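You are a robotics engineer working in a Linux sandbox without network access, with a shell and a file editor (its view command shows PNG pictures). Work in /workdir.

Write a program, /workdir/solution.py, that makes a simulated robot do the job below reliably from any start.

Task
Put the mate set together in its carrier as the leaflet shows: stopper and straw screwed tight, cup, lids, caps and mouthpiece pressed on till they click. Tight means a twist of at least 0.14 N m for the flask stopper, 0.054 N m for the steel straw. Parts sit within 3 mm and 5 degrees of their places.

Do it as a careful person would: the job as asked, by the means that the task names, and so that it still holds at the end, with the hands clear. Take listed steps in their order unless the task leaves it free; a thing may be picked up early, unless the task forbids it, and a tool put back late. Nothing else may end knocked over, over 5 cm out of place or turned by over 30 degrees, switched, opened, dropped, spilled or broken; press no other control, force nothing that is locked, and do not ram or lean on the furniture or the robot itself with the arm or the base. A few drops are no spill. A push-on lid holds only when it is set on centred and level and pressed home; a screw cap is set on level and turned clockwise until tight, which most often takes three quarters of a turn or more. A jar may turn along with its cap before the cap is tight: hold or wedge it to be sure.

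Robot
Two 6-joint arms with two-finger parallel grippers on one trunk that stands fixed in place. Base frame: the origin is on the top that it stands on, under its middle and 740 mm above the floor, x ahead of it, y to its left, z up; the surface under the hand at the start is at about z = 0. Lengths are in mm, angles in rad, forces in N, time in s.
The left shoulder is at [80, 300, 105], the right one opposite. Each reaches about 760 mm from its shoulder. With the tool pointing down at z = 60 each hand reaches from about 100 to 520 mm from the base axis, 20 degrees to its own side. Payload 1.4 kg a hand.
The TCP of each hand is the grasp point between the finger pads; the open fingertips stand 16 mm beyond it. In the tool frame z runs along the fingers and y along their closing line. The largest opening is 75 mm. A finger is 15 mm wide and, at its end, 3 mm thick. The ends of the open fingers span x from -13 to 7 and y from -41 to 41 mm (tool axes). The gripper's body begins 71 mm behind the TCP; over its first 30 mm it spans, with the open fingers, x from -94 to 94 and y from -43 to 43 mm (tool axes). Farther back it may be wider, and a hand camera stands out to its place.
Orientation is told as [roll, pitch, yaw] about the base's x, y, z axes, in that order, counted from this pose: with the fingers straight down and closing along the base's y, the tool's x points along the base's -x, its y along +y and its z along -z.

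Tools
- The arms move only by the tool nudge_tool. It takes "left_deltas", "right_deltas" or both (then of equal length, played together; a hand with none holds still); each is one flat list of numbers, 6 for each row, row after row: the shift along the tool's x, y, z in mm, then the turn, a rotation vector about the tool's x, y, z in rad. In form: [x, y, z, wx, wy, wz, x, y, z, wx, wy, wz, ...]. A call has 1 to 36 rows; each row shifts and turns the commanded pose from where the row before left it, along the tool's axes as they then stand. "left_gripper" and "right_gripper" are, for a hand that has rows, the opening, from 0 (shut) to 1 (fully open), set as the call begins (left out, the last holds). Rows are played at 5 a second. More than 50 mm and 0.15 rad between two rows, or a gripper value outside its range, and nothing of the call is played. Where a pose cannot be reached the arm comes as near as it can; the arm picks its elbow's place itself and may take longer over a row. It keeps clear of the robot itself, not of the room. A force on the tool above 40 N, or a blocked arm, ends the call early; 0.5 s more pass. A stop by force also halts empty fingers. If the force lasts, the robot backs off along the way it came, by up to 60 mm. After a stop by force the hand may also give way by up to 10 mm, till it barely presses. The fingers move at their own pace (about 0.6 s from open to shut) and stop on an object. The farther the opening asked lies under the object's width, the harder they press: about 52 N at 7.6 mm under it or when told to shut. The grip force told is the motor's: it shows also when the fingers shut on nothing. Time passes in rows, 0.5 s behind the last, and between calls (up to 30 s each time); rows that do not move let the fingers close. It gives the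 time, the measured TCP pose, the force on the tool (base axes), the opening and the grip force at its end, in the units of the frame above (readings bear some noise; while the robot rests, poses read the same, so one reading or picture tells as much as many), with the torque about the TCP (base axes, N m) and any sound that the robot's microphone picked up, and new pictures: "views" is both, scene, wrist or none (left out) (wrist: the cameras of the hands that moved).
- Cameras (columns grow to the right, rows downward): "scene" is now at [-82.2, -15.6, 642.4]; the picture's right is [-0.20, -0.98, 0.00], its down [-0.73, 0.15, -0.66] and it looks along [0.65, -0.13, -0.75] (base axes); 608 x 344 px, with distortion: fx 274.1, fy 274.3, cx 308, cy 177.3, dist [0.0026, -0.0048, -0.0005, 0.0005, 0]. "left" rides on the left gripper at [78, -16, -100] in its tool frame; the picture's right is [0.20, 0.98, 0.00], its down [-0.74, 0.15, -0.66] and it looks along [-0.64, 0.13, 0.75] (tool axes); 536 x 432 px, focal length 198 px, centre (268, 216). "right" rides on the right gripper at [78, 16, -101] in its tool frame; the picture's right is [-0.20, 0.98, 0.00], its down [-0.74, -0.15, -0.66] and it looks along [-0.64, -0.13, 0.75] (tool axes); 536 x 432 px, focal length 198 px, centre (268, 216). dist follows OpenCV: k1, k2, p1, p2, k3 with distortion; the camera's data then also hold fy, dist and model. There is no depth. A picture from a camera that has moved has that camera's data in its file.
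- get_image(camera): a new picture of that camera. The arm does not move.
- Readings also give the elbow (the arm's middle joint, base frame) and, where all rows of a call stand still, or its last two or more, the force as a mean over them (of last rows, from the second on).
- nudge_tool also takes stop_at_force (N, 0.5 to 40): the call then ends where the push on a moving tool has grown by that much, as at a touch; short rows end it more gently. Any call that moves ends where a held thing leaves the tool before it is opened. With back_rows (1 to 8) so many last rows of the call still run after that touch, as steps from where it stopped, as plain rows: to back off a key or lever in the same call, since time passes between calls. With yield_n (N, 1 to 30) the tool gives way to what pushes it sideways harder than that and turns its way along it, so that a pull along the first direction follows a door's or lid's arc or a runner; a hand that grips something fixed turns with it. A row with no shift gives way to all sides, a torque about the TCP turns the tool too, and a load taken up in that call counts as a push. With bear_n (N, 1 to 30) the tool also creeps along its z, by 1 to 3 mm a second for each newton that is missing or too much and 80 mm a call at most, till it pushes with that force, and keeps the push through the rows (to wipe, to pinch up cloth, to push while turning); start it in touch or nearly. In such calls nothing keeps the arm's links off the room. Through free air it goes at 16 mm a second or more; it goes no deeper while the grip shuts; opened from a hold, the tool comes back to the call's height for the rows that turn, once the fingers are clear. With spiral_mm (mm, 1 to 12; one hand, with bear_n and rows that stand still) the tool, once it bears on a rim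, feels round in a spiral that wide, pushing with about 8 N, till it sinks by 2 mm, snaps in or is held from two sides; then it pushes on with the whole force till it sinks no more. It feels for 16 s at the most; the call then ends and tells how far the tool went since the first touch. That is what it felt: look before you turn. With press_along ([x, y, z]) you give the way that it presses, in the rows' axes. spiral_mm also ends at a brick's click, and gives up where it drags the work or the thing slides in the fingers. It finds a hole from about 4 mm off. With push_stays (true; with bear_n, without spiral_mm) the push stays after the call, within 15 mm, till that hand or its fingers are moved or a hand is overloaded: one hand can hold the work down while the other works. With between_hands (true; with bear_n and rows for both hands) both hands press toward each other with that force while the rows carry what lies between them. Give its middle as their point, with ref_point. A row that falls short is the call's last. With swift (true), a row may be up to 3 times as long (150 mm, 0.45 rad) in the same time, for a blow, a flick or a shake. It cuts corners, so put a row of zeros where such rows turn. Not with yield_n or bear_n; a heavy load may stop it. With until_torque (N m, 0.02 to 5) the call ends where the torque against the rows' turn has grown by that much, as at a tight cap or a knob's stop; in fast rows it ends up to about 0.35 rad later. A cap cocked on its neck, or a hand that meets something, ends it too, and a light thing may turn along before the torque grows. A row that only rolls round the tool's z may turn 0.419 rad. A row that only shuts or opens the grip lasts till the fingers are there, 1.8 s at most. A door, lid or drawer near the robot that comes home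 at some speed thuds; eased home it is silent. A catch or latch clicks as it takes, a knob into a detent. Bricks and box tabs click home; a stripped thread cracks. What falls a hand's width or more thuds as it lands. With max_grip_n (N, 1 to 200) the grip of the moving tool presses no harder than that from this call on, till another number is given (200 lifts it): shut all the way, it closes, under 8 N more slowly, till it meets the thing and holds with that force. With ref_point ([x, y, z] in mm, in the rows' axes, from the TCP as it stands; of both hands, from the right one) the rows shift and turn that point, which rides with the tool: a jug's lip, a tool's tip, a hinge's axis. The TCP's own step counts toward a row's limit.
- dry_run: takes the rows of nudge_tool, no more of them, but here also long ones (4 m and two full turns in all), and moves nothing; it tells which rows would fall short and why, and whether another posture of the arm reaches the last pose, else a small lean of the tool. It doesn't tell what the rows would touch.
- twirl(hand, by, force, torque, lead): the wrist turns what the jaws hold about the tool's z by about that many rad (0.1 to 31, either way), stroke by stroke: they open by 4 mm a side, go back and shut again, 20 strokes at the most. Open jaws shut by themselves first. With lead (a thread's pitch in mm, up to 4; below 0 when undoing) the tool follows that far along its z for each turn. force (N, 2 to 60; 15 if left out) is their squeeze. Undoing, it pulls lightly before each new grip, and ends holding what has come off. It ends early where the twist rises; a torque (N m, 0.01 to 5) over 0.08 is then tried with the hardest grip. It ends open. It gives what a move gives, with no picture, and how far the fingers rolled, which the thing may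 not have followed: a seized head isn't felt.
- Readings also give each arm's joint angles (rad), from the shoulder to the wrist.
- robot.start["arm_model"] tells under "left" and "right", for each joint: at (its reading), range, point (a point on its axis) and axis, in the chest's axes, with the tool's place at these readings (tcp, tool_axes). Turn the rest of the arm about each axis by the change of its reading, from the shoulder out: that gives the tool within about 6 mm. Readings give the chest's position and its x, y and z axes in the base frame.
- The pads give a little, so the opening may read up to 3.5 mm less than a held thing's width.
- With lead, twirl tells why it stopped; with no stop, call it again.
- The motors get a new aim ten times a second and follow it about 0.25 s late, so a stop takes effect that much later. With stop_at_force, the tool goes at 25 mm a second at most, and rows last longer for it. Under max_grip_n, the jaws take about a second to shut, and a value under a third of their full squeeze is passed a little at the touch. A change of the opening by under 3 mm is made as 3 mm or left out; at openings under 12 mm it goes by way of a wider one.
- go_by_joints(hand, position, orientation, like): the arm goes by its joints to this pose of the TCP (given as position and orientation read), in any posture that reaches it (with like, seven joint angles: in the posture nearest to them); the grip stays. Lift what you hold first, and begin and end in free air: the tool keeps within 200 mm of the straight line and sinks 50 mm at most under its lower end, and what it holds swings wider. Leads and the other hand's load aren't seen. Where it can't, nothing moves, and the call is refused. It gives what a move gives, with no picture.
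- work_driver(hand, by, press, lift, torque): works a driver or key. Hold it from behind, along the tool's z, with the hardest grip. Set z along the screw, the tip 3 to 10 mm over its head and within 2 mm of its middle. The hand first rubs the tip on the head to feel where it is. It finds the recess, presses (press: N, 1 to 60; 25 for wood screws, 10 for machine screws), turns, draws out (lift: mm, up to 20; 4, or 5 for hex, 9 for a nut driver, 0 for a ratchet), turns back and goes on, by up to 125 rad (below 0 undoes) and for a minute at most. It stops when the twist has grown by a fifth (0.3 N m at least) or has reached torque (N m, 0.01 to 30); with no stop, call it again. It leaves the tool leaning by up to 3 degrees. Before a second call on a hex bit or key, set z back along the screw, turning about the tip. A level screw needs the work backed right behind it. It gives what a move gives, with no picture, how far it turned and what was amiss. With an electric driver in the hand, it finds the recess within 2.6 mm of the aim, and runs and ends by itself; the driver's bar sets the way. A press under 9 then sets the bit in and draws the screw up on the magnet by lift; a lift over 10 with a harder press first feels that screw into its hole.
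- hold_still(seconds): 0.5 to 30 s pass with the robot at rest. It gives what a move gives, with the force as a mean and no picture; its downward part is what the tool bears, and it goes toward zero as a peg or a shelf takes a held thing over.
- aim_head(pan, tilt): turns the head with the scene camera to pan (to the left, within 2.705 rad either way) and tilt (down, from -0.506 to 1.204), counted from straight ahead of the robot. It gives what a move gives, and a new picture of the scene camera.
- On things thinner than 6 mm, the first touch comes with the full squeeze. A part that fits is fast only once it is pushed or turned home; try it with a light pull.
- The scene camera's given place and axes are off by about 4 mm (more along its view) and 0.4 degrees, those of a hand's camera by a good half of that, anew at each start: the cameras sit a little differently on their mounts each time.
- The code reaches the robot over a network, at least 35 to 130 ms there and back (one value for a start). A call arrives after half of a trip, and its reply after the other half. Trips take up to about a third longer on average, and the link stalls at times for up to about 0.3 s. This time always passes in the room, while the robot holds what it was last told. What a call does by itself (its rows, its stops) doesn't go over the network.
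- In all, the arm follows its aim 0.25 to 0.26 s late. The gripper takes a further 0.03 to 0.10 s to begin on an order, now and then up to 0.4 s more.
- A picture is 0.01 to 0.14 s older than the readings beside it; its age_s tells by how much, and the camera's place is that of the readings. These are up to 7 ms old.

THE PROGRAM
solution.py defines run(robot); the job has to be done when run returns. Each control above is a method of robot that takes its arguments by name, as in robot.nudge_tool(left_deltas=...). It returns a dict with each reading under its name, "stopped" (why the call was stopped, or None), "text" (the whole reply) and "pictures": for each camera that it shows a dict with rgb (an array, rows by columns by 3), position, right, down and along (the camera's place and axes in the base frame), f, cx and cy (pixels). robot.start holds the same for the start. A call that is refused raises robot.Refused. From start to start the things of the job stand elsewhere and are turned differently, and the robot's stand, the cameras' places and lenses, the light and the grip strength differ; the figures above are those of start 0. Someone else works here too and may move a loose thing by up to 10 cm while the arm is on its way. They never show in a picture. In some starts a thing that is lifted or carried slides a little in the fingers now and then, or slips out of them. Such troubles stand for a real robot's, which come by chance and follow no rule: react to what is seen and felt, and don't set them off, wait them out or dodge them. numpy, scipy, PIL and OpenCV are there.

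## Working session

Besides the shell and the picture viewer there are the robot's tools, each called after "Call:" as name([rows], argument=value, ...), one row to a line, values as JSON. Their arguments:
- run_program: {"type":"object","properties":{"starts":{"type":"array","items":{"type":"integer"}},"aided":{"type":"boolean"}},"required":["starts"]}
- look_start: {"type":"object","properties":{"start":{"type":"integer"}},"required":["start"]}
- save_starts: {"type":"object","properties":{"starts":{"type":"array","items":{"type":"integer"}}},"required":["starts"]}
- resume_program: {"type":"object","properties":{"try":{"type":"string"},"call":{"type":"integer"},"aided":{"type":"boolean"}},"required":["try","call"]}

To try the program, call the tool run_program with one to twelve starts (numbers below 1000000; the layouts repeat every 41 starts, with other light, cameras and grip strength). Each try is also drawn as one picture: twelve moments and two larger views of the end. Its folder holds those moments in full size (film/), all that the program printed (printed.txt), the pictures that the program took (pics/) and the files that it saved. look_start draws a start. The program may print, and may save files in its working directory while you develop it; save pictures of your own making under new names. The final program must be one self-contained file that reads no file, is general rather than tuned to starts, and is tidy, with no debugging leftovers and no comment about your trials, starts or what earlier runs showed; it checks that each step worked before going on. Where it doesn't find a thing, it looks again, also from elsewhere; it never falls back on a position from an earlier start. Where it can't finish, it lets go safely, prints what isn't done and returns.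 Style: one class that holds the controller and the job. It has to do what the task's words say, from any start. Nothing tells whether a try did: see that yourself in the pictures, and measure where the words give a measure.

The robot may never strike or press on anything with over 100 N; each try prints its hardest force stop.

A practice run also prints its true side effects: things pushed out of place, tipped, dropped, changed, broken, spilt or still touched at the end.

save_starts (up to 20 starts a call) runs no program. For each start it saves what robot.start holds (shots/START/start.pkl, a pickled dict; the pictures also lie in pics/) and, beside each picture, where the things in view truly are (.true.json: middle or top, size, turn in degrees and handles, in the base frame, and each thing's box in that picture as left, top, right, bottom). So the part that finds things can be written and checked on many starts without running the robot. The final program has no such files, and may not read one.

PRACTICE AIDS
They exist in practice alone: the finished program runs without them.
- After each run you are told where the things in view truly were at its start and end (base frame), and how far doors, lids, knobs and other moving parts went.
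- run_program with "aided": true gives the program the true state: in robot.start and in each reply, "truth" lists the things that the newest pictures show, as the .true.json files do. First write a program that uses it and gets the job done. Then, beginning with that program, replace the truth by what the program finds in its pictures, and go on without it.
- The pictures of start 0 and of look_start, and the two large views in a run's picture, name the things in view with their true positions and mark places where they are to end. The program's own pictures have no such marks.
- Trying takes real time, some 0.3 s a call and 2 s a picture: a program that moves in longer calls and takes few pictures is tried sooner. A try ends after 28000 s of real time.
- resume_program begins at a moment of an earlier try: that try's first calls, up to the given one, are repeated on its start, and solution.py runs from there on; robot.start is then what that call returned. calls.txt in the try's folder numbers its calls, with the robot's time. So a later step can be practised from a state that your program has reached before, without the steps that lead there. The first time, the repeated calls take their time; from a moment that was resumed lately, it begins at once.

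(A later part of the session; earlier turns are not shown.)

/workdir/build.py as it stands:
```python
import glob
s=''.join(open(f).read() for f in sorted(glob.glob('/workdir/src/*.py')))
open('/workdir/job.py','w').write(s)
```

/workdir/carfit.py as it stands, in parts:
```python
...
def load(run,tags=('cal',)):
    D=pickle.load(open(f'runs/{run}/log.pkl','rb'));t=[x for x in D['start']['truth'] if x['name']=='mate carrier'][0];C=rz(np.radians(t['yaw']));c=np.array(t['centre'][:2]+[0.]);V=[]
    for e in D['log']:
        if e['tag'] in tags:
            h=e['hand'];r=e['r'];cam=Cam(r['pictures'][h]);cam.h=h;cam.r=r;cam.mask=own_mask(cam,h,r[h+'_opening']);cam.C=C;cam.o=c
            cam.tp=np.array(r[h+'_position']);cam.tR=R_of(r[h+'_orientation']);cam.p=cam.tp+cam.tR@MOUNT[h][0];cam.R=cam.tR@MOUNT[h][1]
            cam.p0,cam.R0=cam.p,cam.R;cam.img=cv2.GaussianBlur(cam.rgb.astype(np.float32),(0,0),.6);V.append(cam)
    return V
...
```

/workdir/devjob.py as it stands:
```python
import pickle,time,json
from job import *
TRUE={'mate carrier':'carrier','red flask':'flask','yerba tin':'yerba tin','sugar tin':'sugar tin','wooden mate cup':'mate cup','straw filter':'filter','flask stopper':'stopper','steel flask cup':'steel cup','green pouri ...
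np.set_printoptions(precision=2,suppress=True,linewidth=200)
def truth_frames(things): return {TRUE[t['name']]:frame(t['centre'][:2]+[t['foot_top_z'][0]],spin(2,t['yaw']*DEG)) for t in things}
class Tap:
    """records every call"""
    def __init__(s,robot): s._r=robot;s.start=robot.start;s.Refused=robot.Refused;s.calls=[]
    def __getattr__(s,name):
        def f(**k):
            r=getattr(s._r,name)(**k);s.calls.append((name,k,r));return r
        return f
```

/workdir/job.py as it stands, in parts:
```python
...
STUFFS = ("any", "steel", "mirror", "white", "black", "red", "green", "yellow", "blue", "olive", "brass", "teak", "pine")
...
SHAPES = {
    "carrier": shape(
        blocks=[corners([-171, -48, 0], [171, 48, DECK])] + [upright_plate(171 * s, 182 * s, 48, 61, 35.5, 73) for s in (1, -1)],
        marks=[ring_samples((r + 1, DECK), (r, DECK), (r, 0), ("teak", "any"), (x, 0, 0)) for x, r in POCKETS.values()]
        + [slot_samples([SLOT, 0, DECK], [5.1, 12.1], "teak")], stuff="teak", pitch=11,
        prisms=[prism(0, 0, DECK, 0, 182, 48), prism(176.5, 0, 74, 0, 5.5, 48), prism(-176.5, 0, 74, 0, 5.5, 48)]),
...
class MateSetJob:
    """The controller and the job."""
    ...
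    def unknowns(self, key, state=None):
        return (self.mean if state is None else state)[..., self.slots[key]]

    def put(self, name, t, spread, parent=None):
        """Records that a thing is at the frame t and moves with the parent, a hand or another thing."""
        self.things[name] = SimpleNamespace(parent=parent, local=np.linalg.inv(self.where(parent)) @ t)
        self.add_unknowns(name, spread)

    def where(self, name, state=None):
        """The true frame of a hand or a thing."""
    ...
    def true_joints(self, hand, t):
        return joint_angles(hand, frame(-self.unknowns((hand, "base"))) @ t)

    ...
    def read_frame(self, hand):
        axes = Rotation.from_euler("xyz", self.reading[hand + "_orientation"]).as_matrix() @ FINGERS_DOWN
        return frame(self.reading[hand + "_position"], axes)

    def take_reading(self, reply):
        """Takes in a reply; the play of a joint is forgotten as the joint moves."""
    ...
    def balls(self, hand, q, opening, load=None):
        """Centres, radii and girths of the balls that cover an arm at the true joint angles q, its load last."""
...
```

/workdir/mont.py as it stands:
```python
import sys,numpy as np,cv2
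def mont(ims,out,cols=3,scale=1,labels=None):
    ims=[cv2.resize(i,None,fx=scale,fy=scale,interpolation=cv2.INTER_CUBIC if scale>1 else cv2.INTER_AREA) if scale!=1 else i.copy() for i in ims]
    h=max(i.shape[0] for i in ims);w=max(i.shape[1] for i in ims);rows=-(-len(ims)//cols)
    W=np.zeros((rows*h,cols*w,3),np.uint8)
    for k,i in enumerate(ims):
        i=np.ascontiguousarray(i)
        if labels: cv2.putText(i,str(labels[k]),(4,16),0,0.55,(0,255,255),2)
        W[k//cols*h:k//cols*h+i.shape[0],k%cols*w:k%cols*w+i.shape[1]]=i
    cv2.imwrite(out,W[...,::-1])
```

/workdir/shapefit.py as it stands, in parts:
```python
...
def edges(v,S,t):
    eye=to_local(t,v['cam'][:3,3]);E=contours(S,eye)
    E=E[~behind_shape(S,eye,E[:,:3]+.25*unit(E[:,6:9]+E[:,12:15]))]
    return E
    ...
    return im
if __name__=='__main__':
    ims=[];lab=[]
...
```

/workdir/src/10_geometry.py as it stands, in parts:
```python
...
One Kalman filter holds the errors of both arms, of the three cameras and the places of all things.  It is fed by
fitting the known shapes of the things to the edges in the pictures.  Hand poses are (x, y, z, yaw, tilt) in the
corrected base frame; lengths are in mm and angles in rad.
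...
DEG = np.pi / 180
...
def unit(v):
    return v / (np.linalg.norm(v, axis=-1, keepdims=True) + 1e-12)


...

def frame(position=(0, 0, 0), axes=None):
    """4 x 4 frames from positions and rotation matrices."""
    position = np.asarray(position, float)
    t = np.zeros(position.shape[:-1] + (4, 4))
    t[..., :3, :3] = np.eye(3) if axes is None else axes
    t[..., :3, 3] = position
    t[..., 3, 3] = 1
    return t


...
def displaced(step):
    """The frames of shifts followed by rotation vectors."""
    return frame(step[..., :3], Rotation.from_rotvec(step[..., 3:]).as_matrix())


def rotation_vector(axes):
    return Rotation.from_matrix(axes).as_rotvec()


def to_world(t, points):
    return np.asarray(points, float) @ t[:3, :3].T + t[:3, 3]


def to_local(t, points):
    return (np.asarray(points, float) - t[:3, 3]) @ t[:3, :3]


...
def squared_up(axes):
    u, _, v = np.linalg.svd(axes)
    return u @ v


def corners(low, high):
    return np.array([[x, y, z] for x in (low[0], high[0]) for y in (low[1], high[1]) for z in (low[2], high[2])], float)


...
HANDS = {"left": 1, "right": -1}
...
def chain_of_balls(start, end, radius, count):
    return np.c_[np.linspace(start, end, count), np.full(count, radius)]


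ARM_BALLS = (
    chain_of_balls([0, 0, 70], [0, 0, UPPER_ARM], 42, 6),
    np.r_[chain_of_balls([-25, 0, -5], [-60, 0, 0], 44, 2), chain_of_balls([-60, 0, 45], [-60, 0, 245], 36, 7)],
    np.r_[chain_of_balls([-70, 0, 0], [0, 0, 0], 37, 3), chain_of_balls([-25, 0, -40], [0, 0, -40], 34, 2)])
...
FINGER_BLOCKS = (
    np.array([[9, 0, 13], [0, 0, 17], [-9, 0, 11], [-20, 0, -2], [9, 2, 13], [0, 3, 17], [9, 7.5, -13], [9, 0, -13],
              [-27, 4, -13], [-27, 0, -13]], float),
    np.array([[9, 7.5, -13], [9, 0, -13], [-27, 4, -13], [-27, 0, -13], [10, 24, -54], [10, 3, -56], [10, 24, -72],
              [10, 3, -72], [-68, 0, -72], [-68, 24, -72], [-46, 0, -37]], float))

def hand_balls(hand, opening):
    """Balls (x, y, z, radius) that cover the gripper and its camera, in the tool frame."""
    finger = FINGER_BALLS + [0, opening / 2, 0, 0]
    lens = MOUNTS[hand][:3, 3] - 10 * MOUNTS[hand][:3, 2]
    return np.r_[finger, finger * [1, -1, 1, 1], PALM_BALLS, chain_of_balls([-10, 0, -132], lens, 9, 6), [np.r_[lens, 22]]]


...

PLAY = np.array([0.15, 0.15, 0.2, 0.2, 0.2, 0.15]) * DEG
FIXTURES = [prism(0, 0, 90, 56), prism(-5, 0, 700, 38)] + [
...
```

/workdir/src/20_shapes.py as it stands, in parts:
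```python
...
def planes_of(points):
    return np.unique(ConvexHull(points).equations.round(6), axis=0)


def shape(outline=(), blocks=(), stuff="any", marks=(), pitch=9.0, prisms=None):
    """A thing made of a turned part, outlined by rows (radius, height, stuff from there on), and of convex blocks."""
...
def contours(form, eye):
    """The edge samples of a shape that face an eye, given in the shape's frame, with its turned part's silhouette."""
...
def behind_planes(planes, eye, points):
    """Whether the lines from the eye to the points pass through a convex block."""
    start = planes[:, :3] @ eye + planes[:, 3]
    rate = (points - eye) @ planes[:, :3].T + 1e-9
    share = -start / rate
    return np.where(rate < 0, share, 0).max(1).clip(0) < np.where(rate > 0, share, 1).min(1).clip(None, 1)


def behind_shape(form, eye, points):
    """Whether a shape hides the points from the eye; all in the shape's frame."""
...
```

View /workdir/v/a.png

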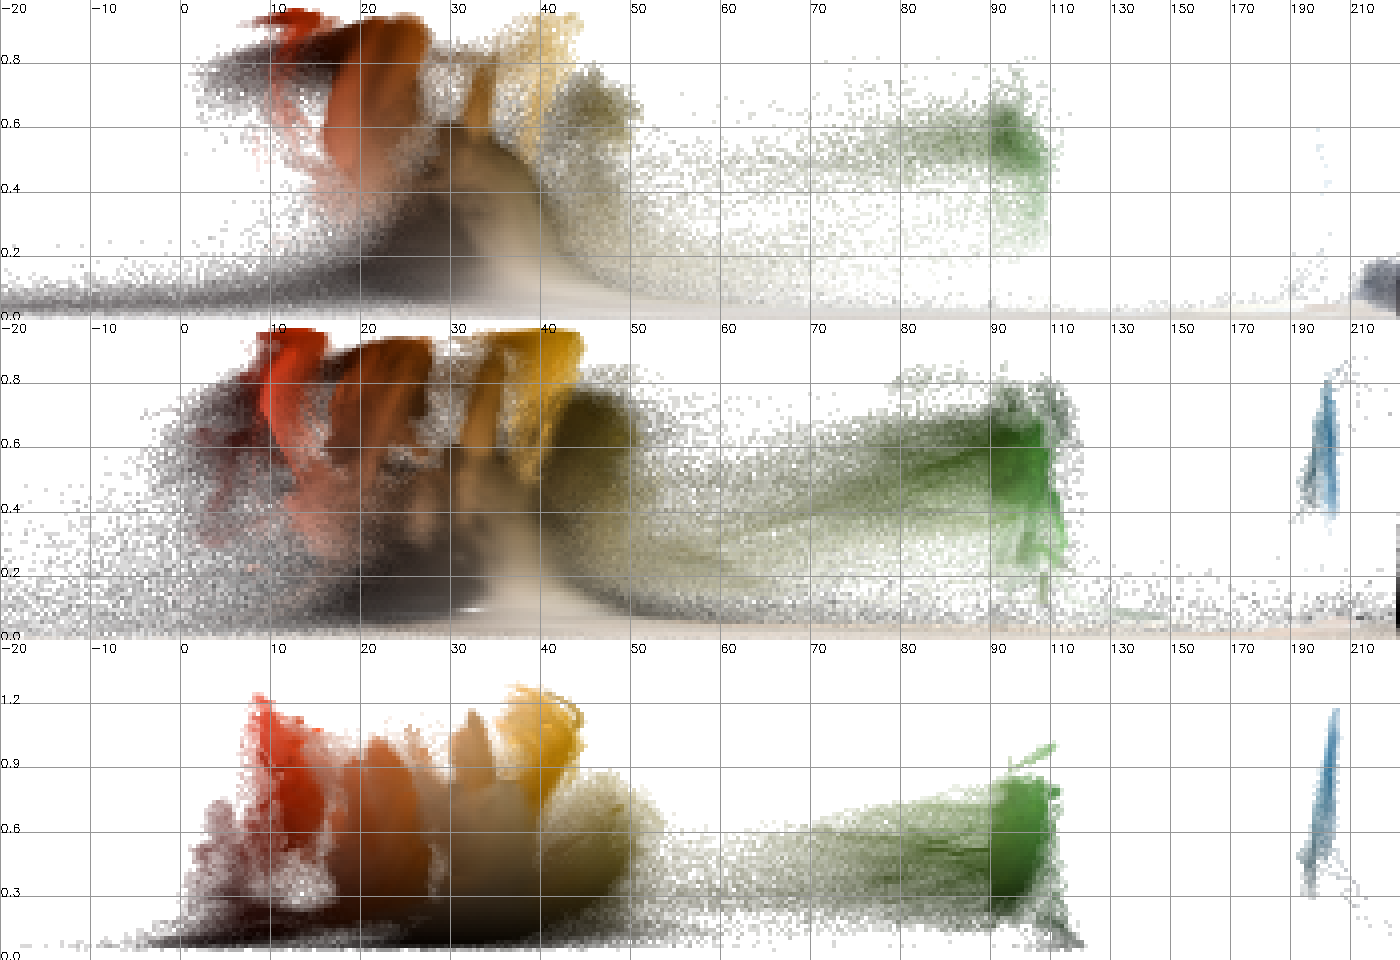

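```bash
cd /workdir; cat > src/25_pictures.py <<'E'


# ---------------------------------------------------------------------------------------------------------- pictures

def ramp(value, start, end):
    return np.clip((value - start) / (end - start), 0, 1)


def stuff_odds(image):
    """For each stuff, how well each pixel's colour suits it; the table serves to balance the white."""
    image = image + 6
    light = image.sum(-1)
    pale = image[::3, ::3][light[::3, ::3] > np.median(light)]
    white = np.median(pale / pale.sum(-1, keepdims=True), 0) * np.median(pale.sum(-1)) / [1.05, 1, 0.91]
    hue, depth, value = cv2.split(cv2.cvtColor((image / white).astype(np.float32), cv2.COLOR_RGB2HSV))
    hue = (hue + 30) % 360 - 30

    def tint(low, high, soft):
        return ramp(hue, low - soft, low) * ramp(hue, high + soft, high)

    odds = {"white": ramp(depth, 0.45, 0.3) * ramp(value, 0.35, 0.5),
            "black": ramp(value, 0.55, 0.35) * ramp(depth * value, 0.2, 0.12),
            "red": tint(-5, 16, 4) * ramp(depth, 0.3, 0.5) * ramp(value, 0.2, 0.35),
            "green": tint(70, 130, 16) * ramp(depth, 0.12, 0.28),
            "yellow": tint(36.5, 45, 3) * ramp(depth * value, 0.25, 0.42),
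            "blue": tint(188, 210, 10) * ramp(depth, 0.1, 0.25) * ramp(value, 0.3, 0.45),
            "olive": tint(42, 55, 4) * ramp(depth, 0.22, 0.42) * ramp(value, 1.0, 0.8),
            "brass": tint(30, 46, 5) * ramp(depth, 0.35, 0.6),
            "teak": tint(10, 26, 4) * ramp(depth, 0.22, 0.42),
            "pine": tint(30, 35.5, 3) * ramp(depth * value, 0.22, 0.38)}
    return np.array([odds.get(stuff, np.ones_like(value)) for stuff in STUFFS], np.float32)


def edge_field(image):
    """The products of the picture's gradients, which saturate at a clear edge."""
    dx, dy = (cv2.Sobel(image, cv2.CV_32F, *order, scale=1 / 8) for order in ((1, 0), (0, 1)))
    field = np.dstack([(dx * dx).sum(-1), (dx * dy).sum(-1), (dy * dy).sum(-1)])
    return field / (field[..., :1] + field[..., 2:] + (3 + 0.012 * image.sum(-1, keepdims=True)) ** 2)


def new_view(camera, picture, carrier_frame):
    """A picture made ready for fitting; its mount is the camera's told place in the frame that carries it."""
    image = cv2.GaussianBlur(picture["rgb"].astype(np.float32), (0, 0), 0.6)
    told = frame(picture["position"], squared_up(np.array([picture[key] for key in ("right", "down", "along")]).T))
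    return SimpleNamespace(
        camera=camera, mount=np.linalg.inv(carrier_frame) @ told, image=image, odds=stuff_odds(image), field=edge_field(image),
        focal=np.array([picture["f"], picture.get("fy", picture["f"])]), centre=np.array([picture["cx"], picture["cy"]]) - 0.5,
        warp=picture.get("dist"), size=np.array(image.shape[1::-1]))


def pixels(view, points):
    """Where points, given in the camera's frame, show in the picture."""
    flat = points[..., :2] / np.maximum(points[..., 2:], 1)
    if view.warp is not None:
        k1, k2, p1, p2 = view.warp[:4]
        squared = np.minimum(np.sum(flat ** 2, -1, keepdims=True), 3)
        flat = flat * (1 + squared * (k1 + k2 * squared) + 2 * flat @ [[p2], [p1]]) + squared * [p2, p1]
    return flat * view.focal + view.centre


def sampled(image, places):
    flat = places.reshape(-1, places.shape[-2], 2).astype(np.float32)
    values = [cv2.remap(image, flat[k:k + 30000], None, cv2.INTER_LINEAR, borderMode=cv2.BORDER_REPLICATE)
              for k in range(0, len(flat), 30000)]
    return np.concatenate(values).reshape(places.shape[:-1] + image.shape[2:])


def traced(view, samples, t):
    """Edge samples of a thing at the frame t in the camera's frame, as they show in the picture.

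    Gives their pixels, normals, pixel shifts per shift and turn of the thing, and the stuffs ahead and behind.
    """
    points = samples[:, :3]
    at = pixels(view, to_world(t, points))
    steps = [np.broadcast_to(axis, points.shape) for axis in np.eye(3)] + [np.cross(axis, points) for axis in np.eye(3)]
    rates = np.stack([(pixels(view, to_world(t, points + 0.001 * step)) - at) / 0.001 for step in steps], -1)
    normal = unit(np.einsum("nij,nj->ni", rates[..., :3], samples[:, 3:6]))[:, ::-1] * [1, -1]
    stuffs = np.zeros((len(points), 2), int)
    for face in (0, 1):
        behind = np.einsum("ni,nij,nj->n", normal, rates[..., :3], samples[:, 9 + 6 * face:12 + 6 * face]) < 0
        rows = np.arange(len(points)), behind.astype(int)
        stuffs[rows] = np.maximum(stuffs[rows], samples[:, 18 + face])
    return SimpleNamespace(at=at, normal=normal, rates=rates, stuffs=stuffs)


def suiting(odds, trace, places, inset):
    """How well the colours on both sides of edges at these places suit the trace, and how much they set them off."""
    suits, sets_off = np.ones(places.shape[:-1], np.float32), np.zeros(places.shape[:-1], np.float32)
    for side, sign in enumerate((1, -1)):
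        for stuff in np.unique(trace.stuffs[:, side]):
            if stuff > STUFFS.index("mirror"):
                rows = trace.stuffs[:, side] == stuff
                inside, outside = (sampled(odds[stuff], places[..., rows, :] + way * inset * trace.normal[rows]) for way in (sign, -sign))
                suits[..., rows] *= 0.15 + 0.85 * inside
                sets_off[..., rows] += (inside - outside) * (trace.stuffs[rows, 1 - side] != stuff)
    return suits, sets_off


def blurred(view, trace, blur):
    """The edge field and the odds of the trace's stuffs, spread so that a rough place still scores."""
    field = cv2.GaussianBlur(view.field, (0, 0), blur) * (1 + blur / 4)
    return field, {stuff: cv2.GaussianBlur(view.odds[stuff], (0, 0), 0.6 * blur) for stuff in np.unique(trace.stuffs)}


def edge_scores(field, odds, trace, places, inset):
    """How well the picture bears out each edge of a trace at these places."""
    x, y = trace.normal.T
    across = np.c_[x * x - 0.7 * y * y, 3.4 * x * y, y * y - 0.7 * x * x].astype(np.float32)
    suits, sets_off = suiting(odds, trace, places, inset)
    return np.einsum("...ni,ni->...n", sampled(field, places), across) * suits + 0.5 * sets_off


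def rough_step(view, trace, spread, rng):
    """The shift and turn, likely under the covariance spread, that best lays a trace on the picture's edges."""
    values, vectors = np.linalg.eigh(spread)
    root = vectors * np.sqrt(np.maximum(values, 0))
    _, reach, axes = np.linalg.svd(np.einsum("ni,nij->nj", trace.normal, trace.rates) @ root, full_matrices=False)
    root, reach = root @ axes.T, reach / np.sqrt(len(trace.at)) + 1e-6
    blur, weight = max(reach[0] / 4, 1.0), 3 * min(len(trace.at), 40) ** 0.7
    tries = np.r_[np.zeros((1, 6)), 1.3 * rng.normal(size=(int(min(150 * reach[0], 1500)), 6))]
    for _ in range(int(np.log(blur) / np.log(1.35)) + 4):
        places = trace.at + np.einsum("nij,kj->kni", trace.rates, tries @ root.T)
        score = weight * edge_scores(*blurred(view, trace, blur), trace, places, 0.8 + blur).mean(1) - 0.5 * (tries ** 2).sum(1)
        best = tries[np.argsort(-score)[:12]]
        tries = np.r_[best, np.repeat(best, 20, 0) + rng.normal(size=(240, 6)) * np.minimum(0.7 * blur / reach, 0.6)]
        blur = max(blur / 1.35, 0.8)
    return root @ best[0]


def nearest_edges(view, trace, reach):
    """Offsets along the normals to the best edges near a trace, and how far each can be trusted."""
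    offsets = np.arange(-reach - 1, reach + 1.1, 0.5)
    places = trace.at + offsets[:, None, None] * trace.normal
    along = trace.normal[:, ::-1] * [1, -1]
    colours = sum(sampled(view.image, places + k * along) for k in (-1, 0, 1)) / 3
    slope = np.linalg.norm(colours[2:] - colours[:-2], axis=-1)
    clear = slope ** 2 / (slope ** 2 + (3 + 0.012 * colours[1:-1].sum(-1)) ** 2)
    suits, sets_off = suiting(view.odds, trace, places[2:-2], 1.5)
    before, peak, after = slope[:-2], slope[1:-1], slope[2:]
    trust = (peak >= before) & (peak > after)
    trust = trust * clear[1:-1] * suits * np.sqrt(peak / (slope.max(0) + 1e-6))
    pick = np.argmax(trust * (1 + sets_off) * np.exp(-0.5 * (offsets[2:-2, None] / reach) ** 2), 0), np.arange(len(trace.at))
    bend = np.minimum(before - 2 * peak + after, -1e-6)[pick]
    return offsets[2:-2][pick[0]] + 0.25 * np.clip((before - after)[pick] / bend, -1, 1), trust[pick]


def behind_balls(centres, radii, eye, points):
    rays, centres = points - eye, centres - eye
    length = np.linalg.norm(rays, axis=1, keepdims=True)
    ahead = (rays / length) @ centres.T
    nearest = np.clip(ahead, 0, length)
    return (np.sum(centres ** 2, 1) - 2 * nearest * ahead + nearest ** 2 < radii ** 2).any(1)
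E
python - <<'E'
s=open('/workdir/src/10_geometry.py').read()
s=s.replace('''

def hand_balls(hand, opening):''','''

def hand_blocks(hand, opening):
    """Convex blocks that make up the gripper, in the tool frame."""
    half = opening / 2
    fingers = [(block + [0, half, 0]) * [1, side, 1] for block in FINGER_BLOCKS for side in (1, -1)]
    palm = [corners([-78, -52, -88], [-10, 44, -65]), corners([-40, -24 - half, -77], [8, 36 - half, -64]),
            corners([-80, half - 36, -77], [-40, 24 + half, -64]), corners([-75, -36, -166], [-12, 32, -86])]
    return fingers + [block * [1, -HANDS[hand], 1] for block in palm]


def hand_balls(hand, opening):''')
open('/workdir/src/10_geometry.py','w').write(s)
E
cat > src/50_seeing.py <<'E'
    # -------------------------------------------------------------------------------------------------------- seeing

    def view_from(self, camera, picture):
        return new_view(camera, picture, self.read_frame(camera) if camera in HANDS else np.eye(4))

    def lens(self, view, state=None):
        """The true frame of the camera that took a view."""
        carrier = self.where(view.camera if view.camera in HANDS else None, state)
        return carrier @ view.mount @ displaced(self.unknowns((view.camera, "camera"), state))

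    def hidden(self, camera, eye, points, without=()):
        """Whether the robot or a thing hides these points from a camera at the place eye."""
        hidden = np.zeros(len(points), bool)
        for hand in HANDS:
            t = self.where(hand)
            for block in hand_blocks(hand, self.opening[hand]):
                hidden |= behind_planes(planes_of(block) - [0, 0, 0, 1.2], to_local(t, eye), to_local(t, points))
            centres, radii, _ = self.balls(hand, self.true_joints(hand, t), self.opening[hand])
            bulky = np.r_[:sum(map(len, ARM_BALLS)), len(radii) - (hand != camera):len(radii)]
            hidden |= behind_balls(centres[bulky], radii[bulky], eye, points)
        hidden |= behind_balls(BODY_BALLS[:, :3], BODY_BALLS[:, 3], eye, points)
        for name in self.things:
            form, t = SHAPES[name], self.where(name)
            bound = to_world(t, [[0, 0, form.height / 2]]), np.hypot(form.radius, form.height / 2)
            near = np.flatnonzero(behind_balls(*bound, eye, points) & ~hidden)
            if name not in without and len(near):
                hidden[near] = behind_shape(form, to_local(t, eye), to_local(t, points[near]))
        return hidden

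    def visible_trace(self, view, name, seen_at):
        """The visible edges of a thing that stands at the frame seen_at in the camera's frame."""
        form, eye = SHAPES[name], np.linalg.inv(seen_at)[:3, 3]
        samples = contours(form, eye)
        points = samples[:, :3] + 0.3 * unit(samples[:, 6:9] + samples[:, 12:15])
        ahead, t = to_world(seen_at, points), self.where(name)
        at = pixels(view, ahead)
        shown = (ahead[:, 2] > 25) & (at > 4).all(1) & (at < view.size - 5).all(1) & ~behind_shape(form, eye, points)
        shown[shown] = ~self.hidden(view.camera, to_world(t, eye), to_world(t, points[shown]), [name])
        return traced(view, samples[shown], seen_at) if shown.sum() >= 8 else None

    def misfit(self, view, name, seen_at, state):
        """The shift and turn from seen_at to where the state puts a thing in the camera's frame, and its derivative."""
        states = state + np.r_[np.zeros((1, len(state))), 1e-5 * np.eye(len(state))]
        t = np.linalg.inv(self.lens(view, states) @ seen_at) @ self.where(name, states)
        steps = np.c_[t[:, :3, 3], rotation_vector(t[:, :3, :3])]
        return steps[0], (steps[1:] - steps[0]).T / 1e-5

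    def fit(self, view, name, slack=0.0):
        """Fits a thing's edges in a view; slack is a shift that it may have made unknown to the filter."""
        seen_at = np.linalg.inv(self.lens(view)) @ self.where(name)
        trace = self.visible_trace(view, name, seen_at)
        if trace is None:
            return None
        _, rates = self.misfit(view, name, seen_at, self.mean)
        spread = rates @ self.cov @ rates.T + np.diag(np.square([0.3 + slack] * 3 + [0.002 + slack / 100] * 3))
        start, step = seen_at, rough_step(view, trace, spread, self.rng)
        for reach in (3, 2, 2):
            seen_at = start @ displaced(step)
            trace = self.visible_trace(view, name, seen_at)
            if trace is None:
                return None
            offsets, trust = nearest_edges(view, trace, reach)
            outward = (trace.stuffs[:, 0] == 0) * 1.0 - (trace.stuffs[:, 1] == 0)
            rates = np.c_[np.einsum("ni,nij->nj", trace.normal, trace.rates), outward]
            change, prior = np.zeros(7), np.pad(np.linalg.inv(spread), (0, 1)) + np.diag([0] * 6 + [1 / 0.25 ** 2])
            for width in (1.5, 1.0, 0.7, 0.6):
                weights = trust / (1 + ((offsets - rates @ change) / width) ** 2) ** 2 / 0.4 ** 2 / np.sqrt(1 + len(trust) / 15)
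                information, pull = rates.T * weights @ rates, rates.T * weights @ offsets
                change = np.linalg.solve(information + prior, pull - prior @ np.r_[step, 0])
            step = step + change[:6]
        shared = information[:6, 6] / (information[6, 6] + prior[6, 6])
        agreeing = np.minimum(trust * 2, 1) * ramp(np.abs(offsets - rates @ change), 1.2, 0.6)
        return SimpleNamespace(seen_at=seen_at, information=information[:6, :6] - np.outer(shared, information[6, :6]),
                               pull=pull[:6] - shared * pull[6], support=agreeing.mean(), count=len(trust),
                               surprise=np.sqrt(step @ prior[:6, :6] @ step), trace=trace, agreeing=agreeing)

    def absorb(self, view, name, fit):
        """Updates the filter with a fit."""
        floor = np.diag(np.square([0.08 + 0.0006 * np.linalg.norm(fit.seen_at[:3, 3])] * 3 + [0.1 * DEG] * 3))
        soften = np.linalg.inv(np.eye(6) + fit.information @ floor)
        information, pull, state = soften @ fit.information, soften @ fit.pull, self.mean
        for _ in range(2):
            step, rates = self.misfit(view, name, fit.seen_at, state)
            gain = self.cov @ rates.T @ np.linalg.inv(np.eye(6) + information @ rates @ self.cov @ rates.T)
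            state = self.mean + gain @ (pull - information @ (step + rates @ (self.mean - state)))
        cov = self.cov - gain @ information @ rates @ self.cov
        self.mean, self.cov = state, (cov + cov.T) / 2

E
python - <<'E'
s=open('/workdir/src/10_geometry.py').read()
s=s.replace('''PLAY = np''','''BODY_BALLS = np.concatenate([chain_of_balls([0, 0, 10], [0, 0, 60], 56, 2), chain_of_balls([0, 0, 100], [0, 0, 520], 30, 16)]
                            + [chain_of_balls([60, 300 * side, 20], [70, 300 * side, 125], 50, 4) for side in HANDS.values()])
PLAY = np''')
open('/workdir/src/10_geometry.py','w').write(s)
E
python build.py
cat > replay.py <<'E'
import pickle,sys
from devjob import *
from mont import mont
def draw(view,fits,scale=2):
    im=cv2.resize(view.image.clip(0,255).astype(np.uint8),None,fx=scale,fy=scale,interpolation=cv2.INTER_CUBIC)
    for f in fits:
        for p,a in zip(f.trace.at,f.agreeing): cv2.circle(im,tuple(np.round(((p+.5)*scale-.5)*16).astype(int)),20,(0,255,255) if a>.5 else (255,0,255),-1,cv2.LINE_AA,4)
    return im[::-1,::-1] if view.camera!='scene' else im
def job_for(D,start,sd=.3):
    class Rb: start=D['start'];Refused=Exception
    J=MateSetJob(Rb)
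    T=truth_frames(json.load(open(f'/workdir/shots/{start}/pics/000_scene.true.json'))['things'])
    for n,t in T.items(): J.put(n,t,[sd,sd,.05,0,0,.3*DEG*(len(SHAPES[n].blocks)>0)] if n not in('straw','mouthpiece') else [1,1,.5,.02,.02,0])
    return J,T
def see(J,v,names=None,verbose=True):
    fits={}
    for n in names or sorted(J.things,key=lambda n:-SHAPES[n].radius*SHAPES[n].height/np.linalg.norm(J.where(n)[:3,3]-J.lens(v)[:3,3])**2):
        if n=='leaflet' and not names: continue
        f=J.fit(v,n)
        if f is None: continue
        fits[n]=f
        if f.support>.5 and f.surprise<5: J.absorb(v,n,f)
    if verbose: print(' '.join('%s:%d/%.2f/%.1f'%(n[:8],f.count,f.support,f.surprise) for n,f in fits.items()))
    return fits
if __name__=='__main__':
    D=pickle.load(open('runs/006_start0/log.pkl','rb'));J,T=job_for(D,0);ims=[];t0=time.time()
    for k,e in enumerate([e for e in D['log'] if e['tag']=='cal'][::6]):
        h=e['hand'];J.take_reading(e['r']);v=J.view_from(h,e['r']['pictures'][h])
        F=see(J,v);ims.append(draw(v,F.values()))
    print(time.time()-t0)
    mont([ims[i] for i in (0,2,4,7)],'v/a.png',2)
    for h in HANDS: print(h,[J.unknowns((h,k))/(1 if k in('base','camera') else DEG) for k in('offset','sag','base','camera')])
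E
python replay.py
```

```text
carrier:237/0.81/2.2 flask:52/0.69/3.3 mate cup:149/0.66/0.8 steel cu:107/0.52/2.0 holder:12/0.85/1.0 yellow l:26/0.73/0.8 filter:88/0.55/1.3 green ca:29/0.98/3.4
carrier:293/0.83/1.3 yerba ti:168/0.37/2.2 flask:22/0.67/2.6 steel cu:107/0.59/1.4 mate cup:130/0.70/1.6 holder:79/0.72/2.2 filter:62/0.53/0.8 sugar ti:69/0.62/1.0 straw:47/0.52/0.3 green ca:18/0.97/2.5 yellow c:17/0.65/0.4 mouthpie:49/0.55/0.5
carrier:306/0.83/1.6 flask:47/0.70/1.2 mate cup:150/0.85/1.9 steel cu:77/0.67/1.2 holder:41/0.60/1.2 yellow l:97/0.63/0.7 filter:84/0.57/1.3 sugar ti:184/0.55/0.9 green ca:15/0.69/0.8
carrier:204/0.84/1.1 mate cup:150/0.76/0.7 yellow l:30/0.77/2.3 holder:63/0.71/1.0 sugar ti:184/0.61/1.6 yellow c:16/1.00/0.3 mouthpie:49/0.65/0.5
carrier:233/0.84/2.0 mate cup:58/0.73/2.9 holder:88/0.79/1.3 yellow l:99/0.73/0.2 straw:61/0.59/0.7 sugar ti:53/0.72/0.9 filter:18/0.71/0.8 mouthpie:51/0.52/0.4
carrier:279/0.94/1.4 yerba ti:69/0.46/2.2 mate cup:152/0.68/1.1 flask:64/0.70/1.0 holder:54/0.86/0.8 steel cu:113/0.69/0.5 yellow l:97/0.78/0.7 filter:89/0.62/0.3 sugar ti:8/0.32/0.6 stopper:28/0.72/2.3 green ca:34/0.99/0.6
carrier:182/0.98/1.6 mate cup:153/0.71/1.4 steel cu:78/0.77/1.5 yellow l:95/0.71/1.0 filter:82/0.64/1.3 green ca:38/0.99/0.9
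carrier:273/0.86/1.5 mate cup:148/0.67/1.8 flask:200/0.67/1.7 yerba ti:121/0.54/0.9 steel cu:90/0.69/0.9 yellow l:99/0.63/0.4 filter:89/0.67/0.8 green li:20/0.68/0.9 stopper:74/0.54/0.9 yellow c:37/1.00/1.2 green ca:39/0.97/0.4
3.8564202785491943
left [array([ 0.94,  0.32,  1.63,  2.43, -0.36,  2.77]), array([ 0.  , -0.08,  0.1 , -0.05, -0.04,  0.  ]), array([10.39, -1.47,  0.74]), array([-0.07,  0.67, -0.38,  0.  , -0.  , -0.  ])]
right [array([-0.07, -0.11, -0.35, -0.29,  0.36,  4.01]), array([ 0.  ,  0.11, -0.01, -0.15, -0.04,  0.  ]), array([-2.77, -3.88, -3.2 ]), array([ 0.12,  2.13,  1.75, -0.  , -0.  , -0.  ])]
```

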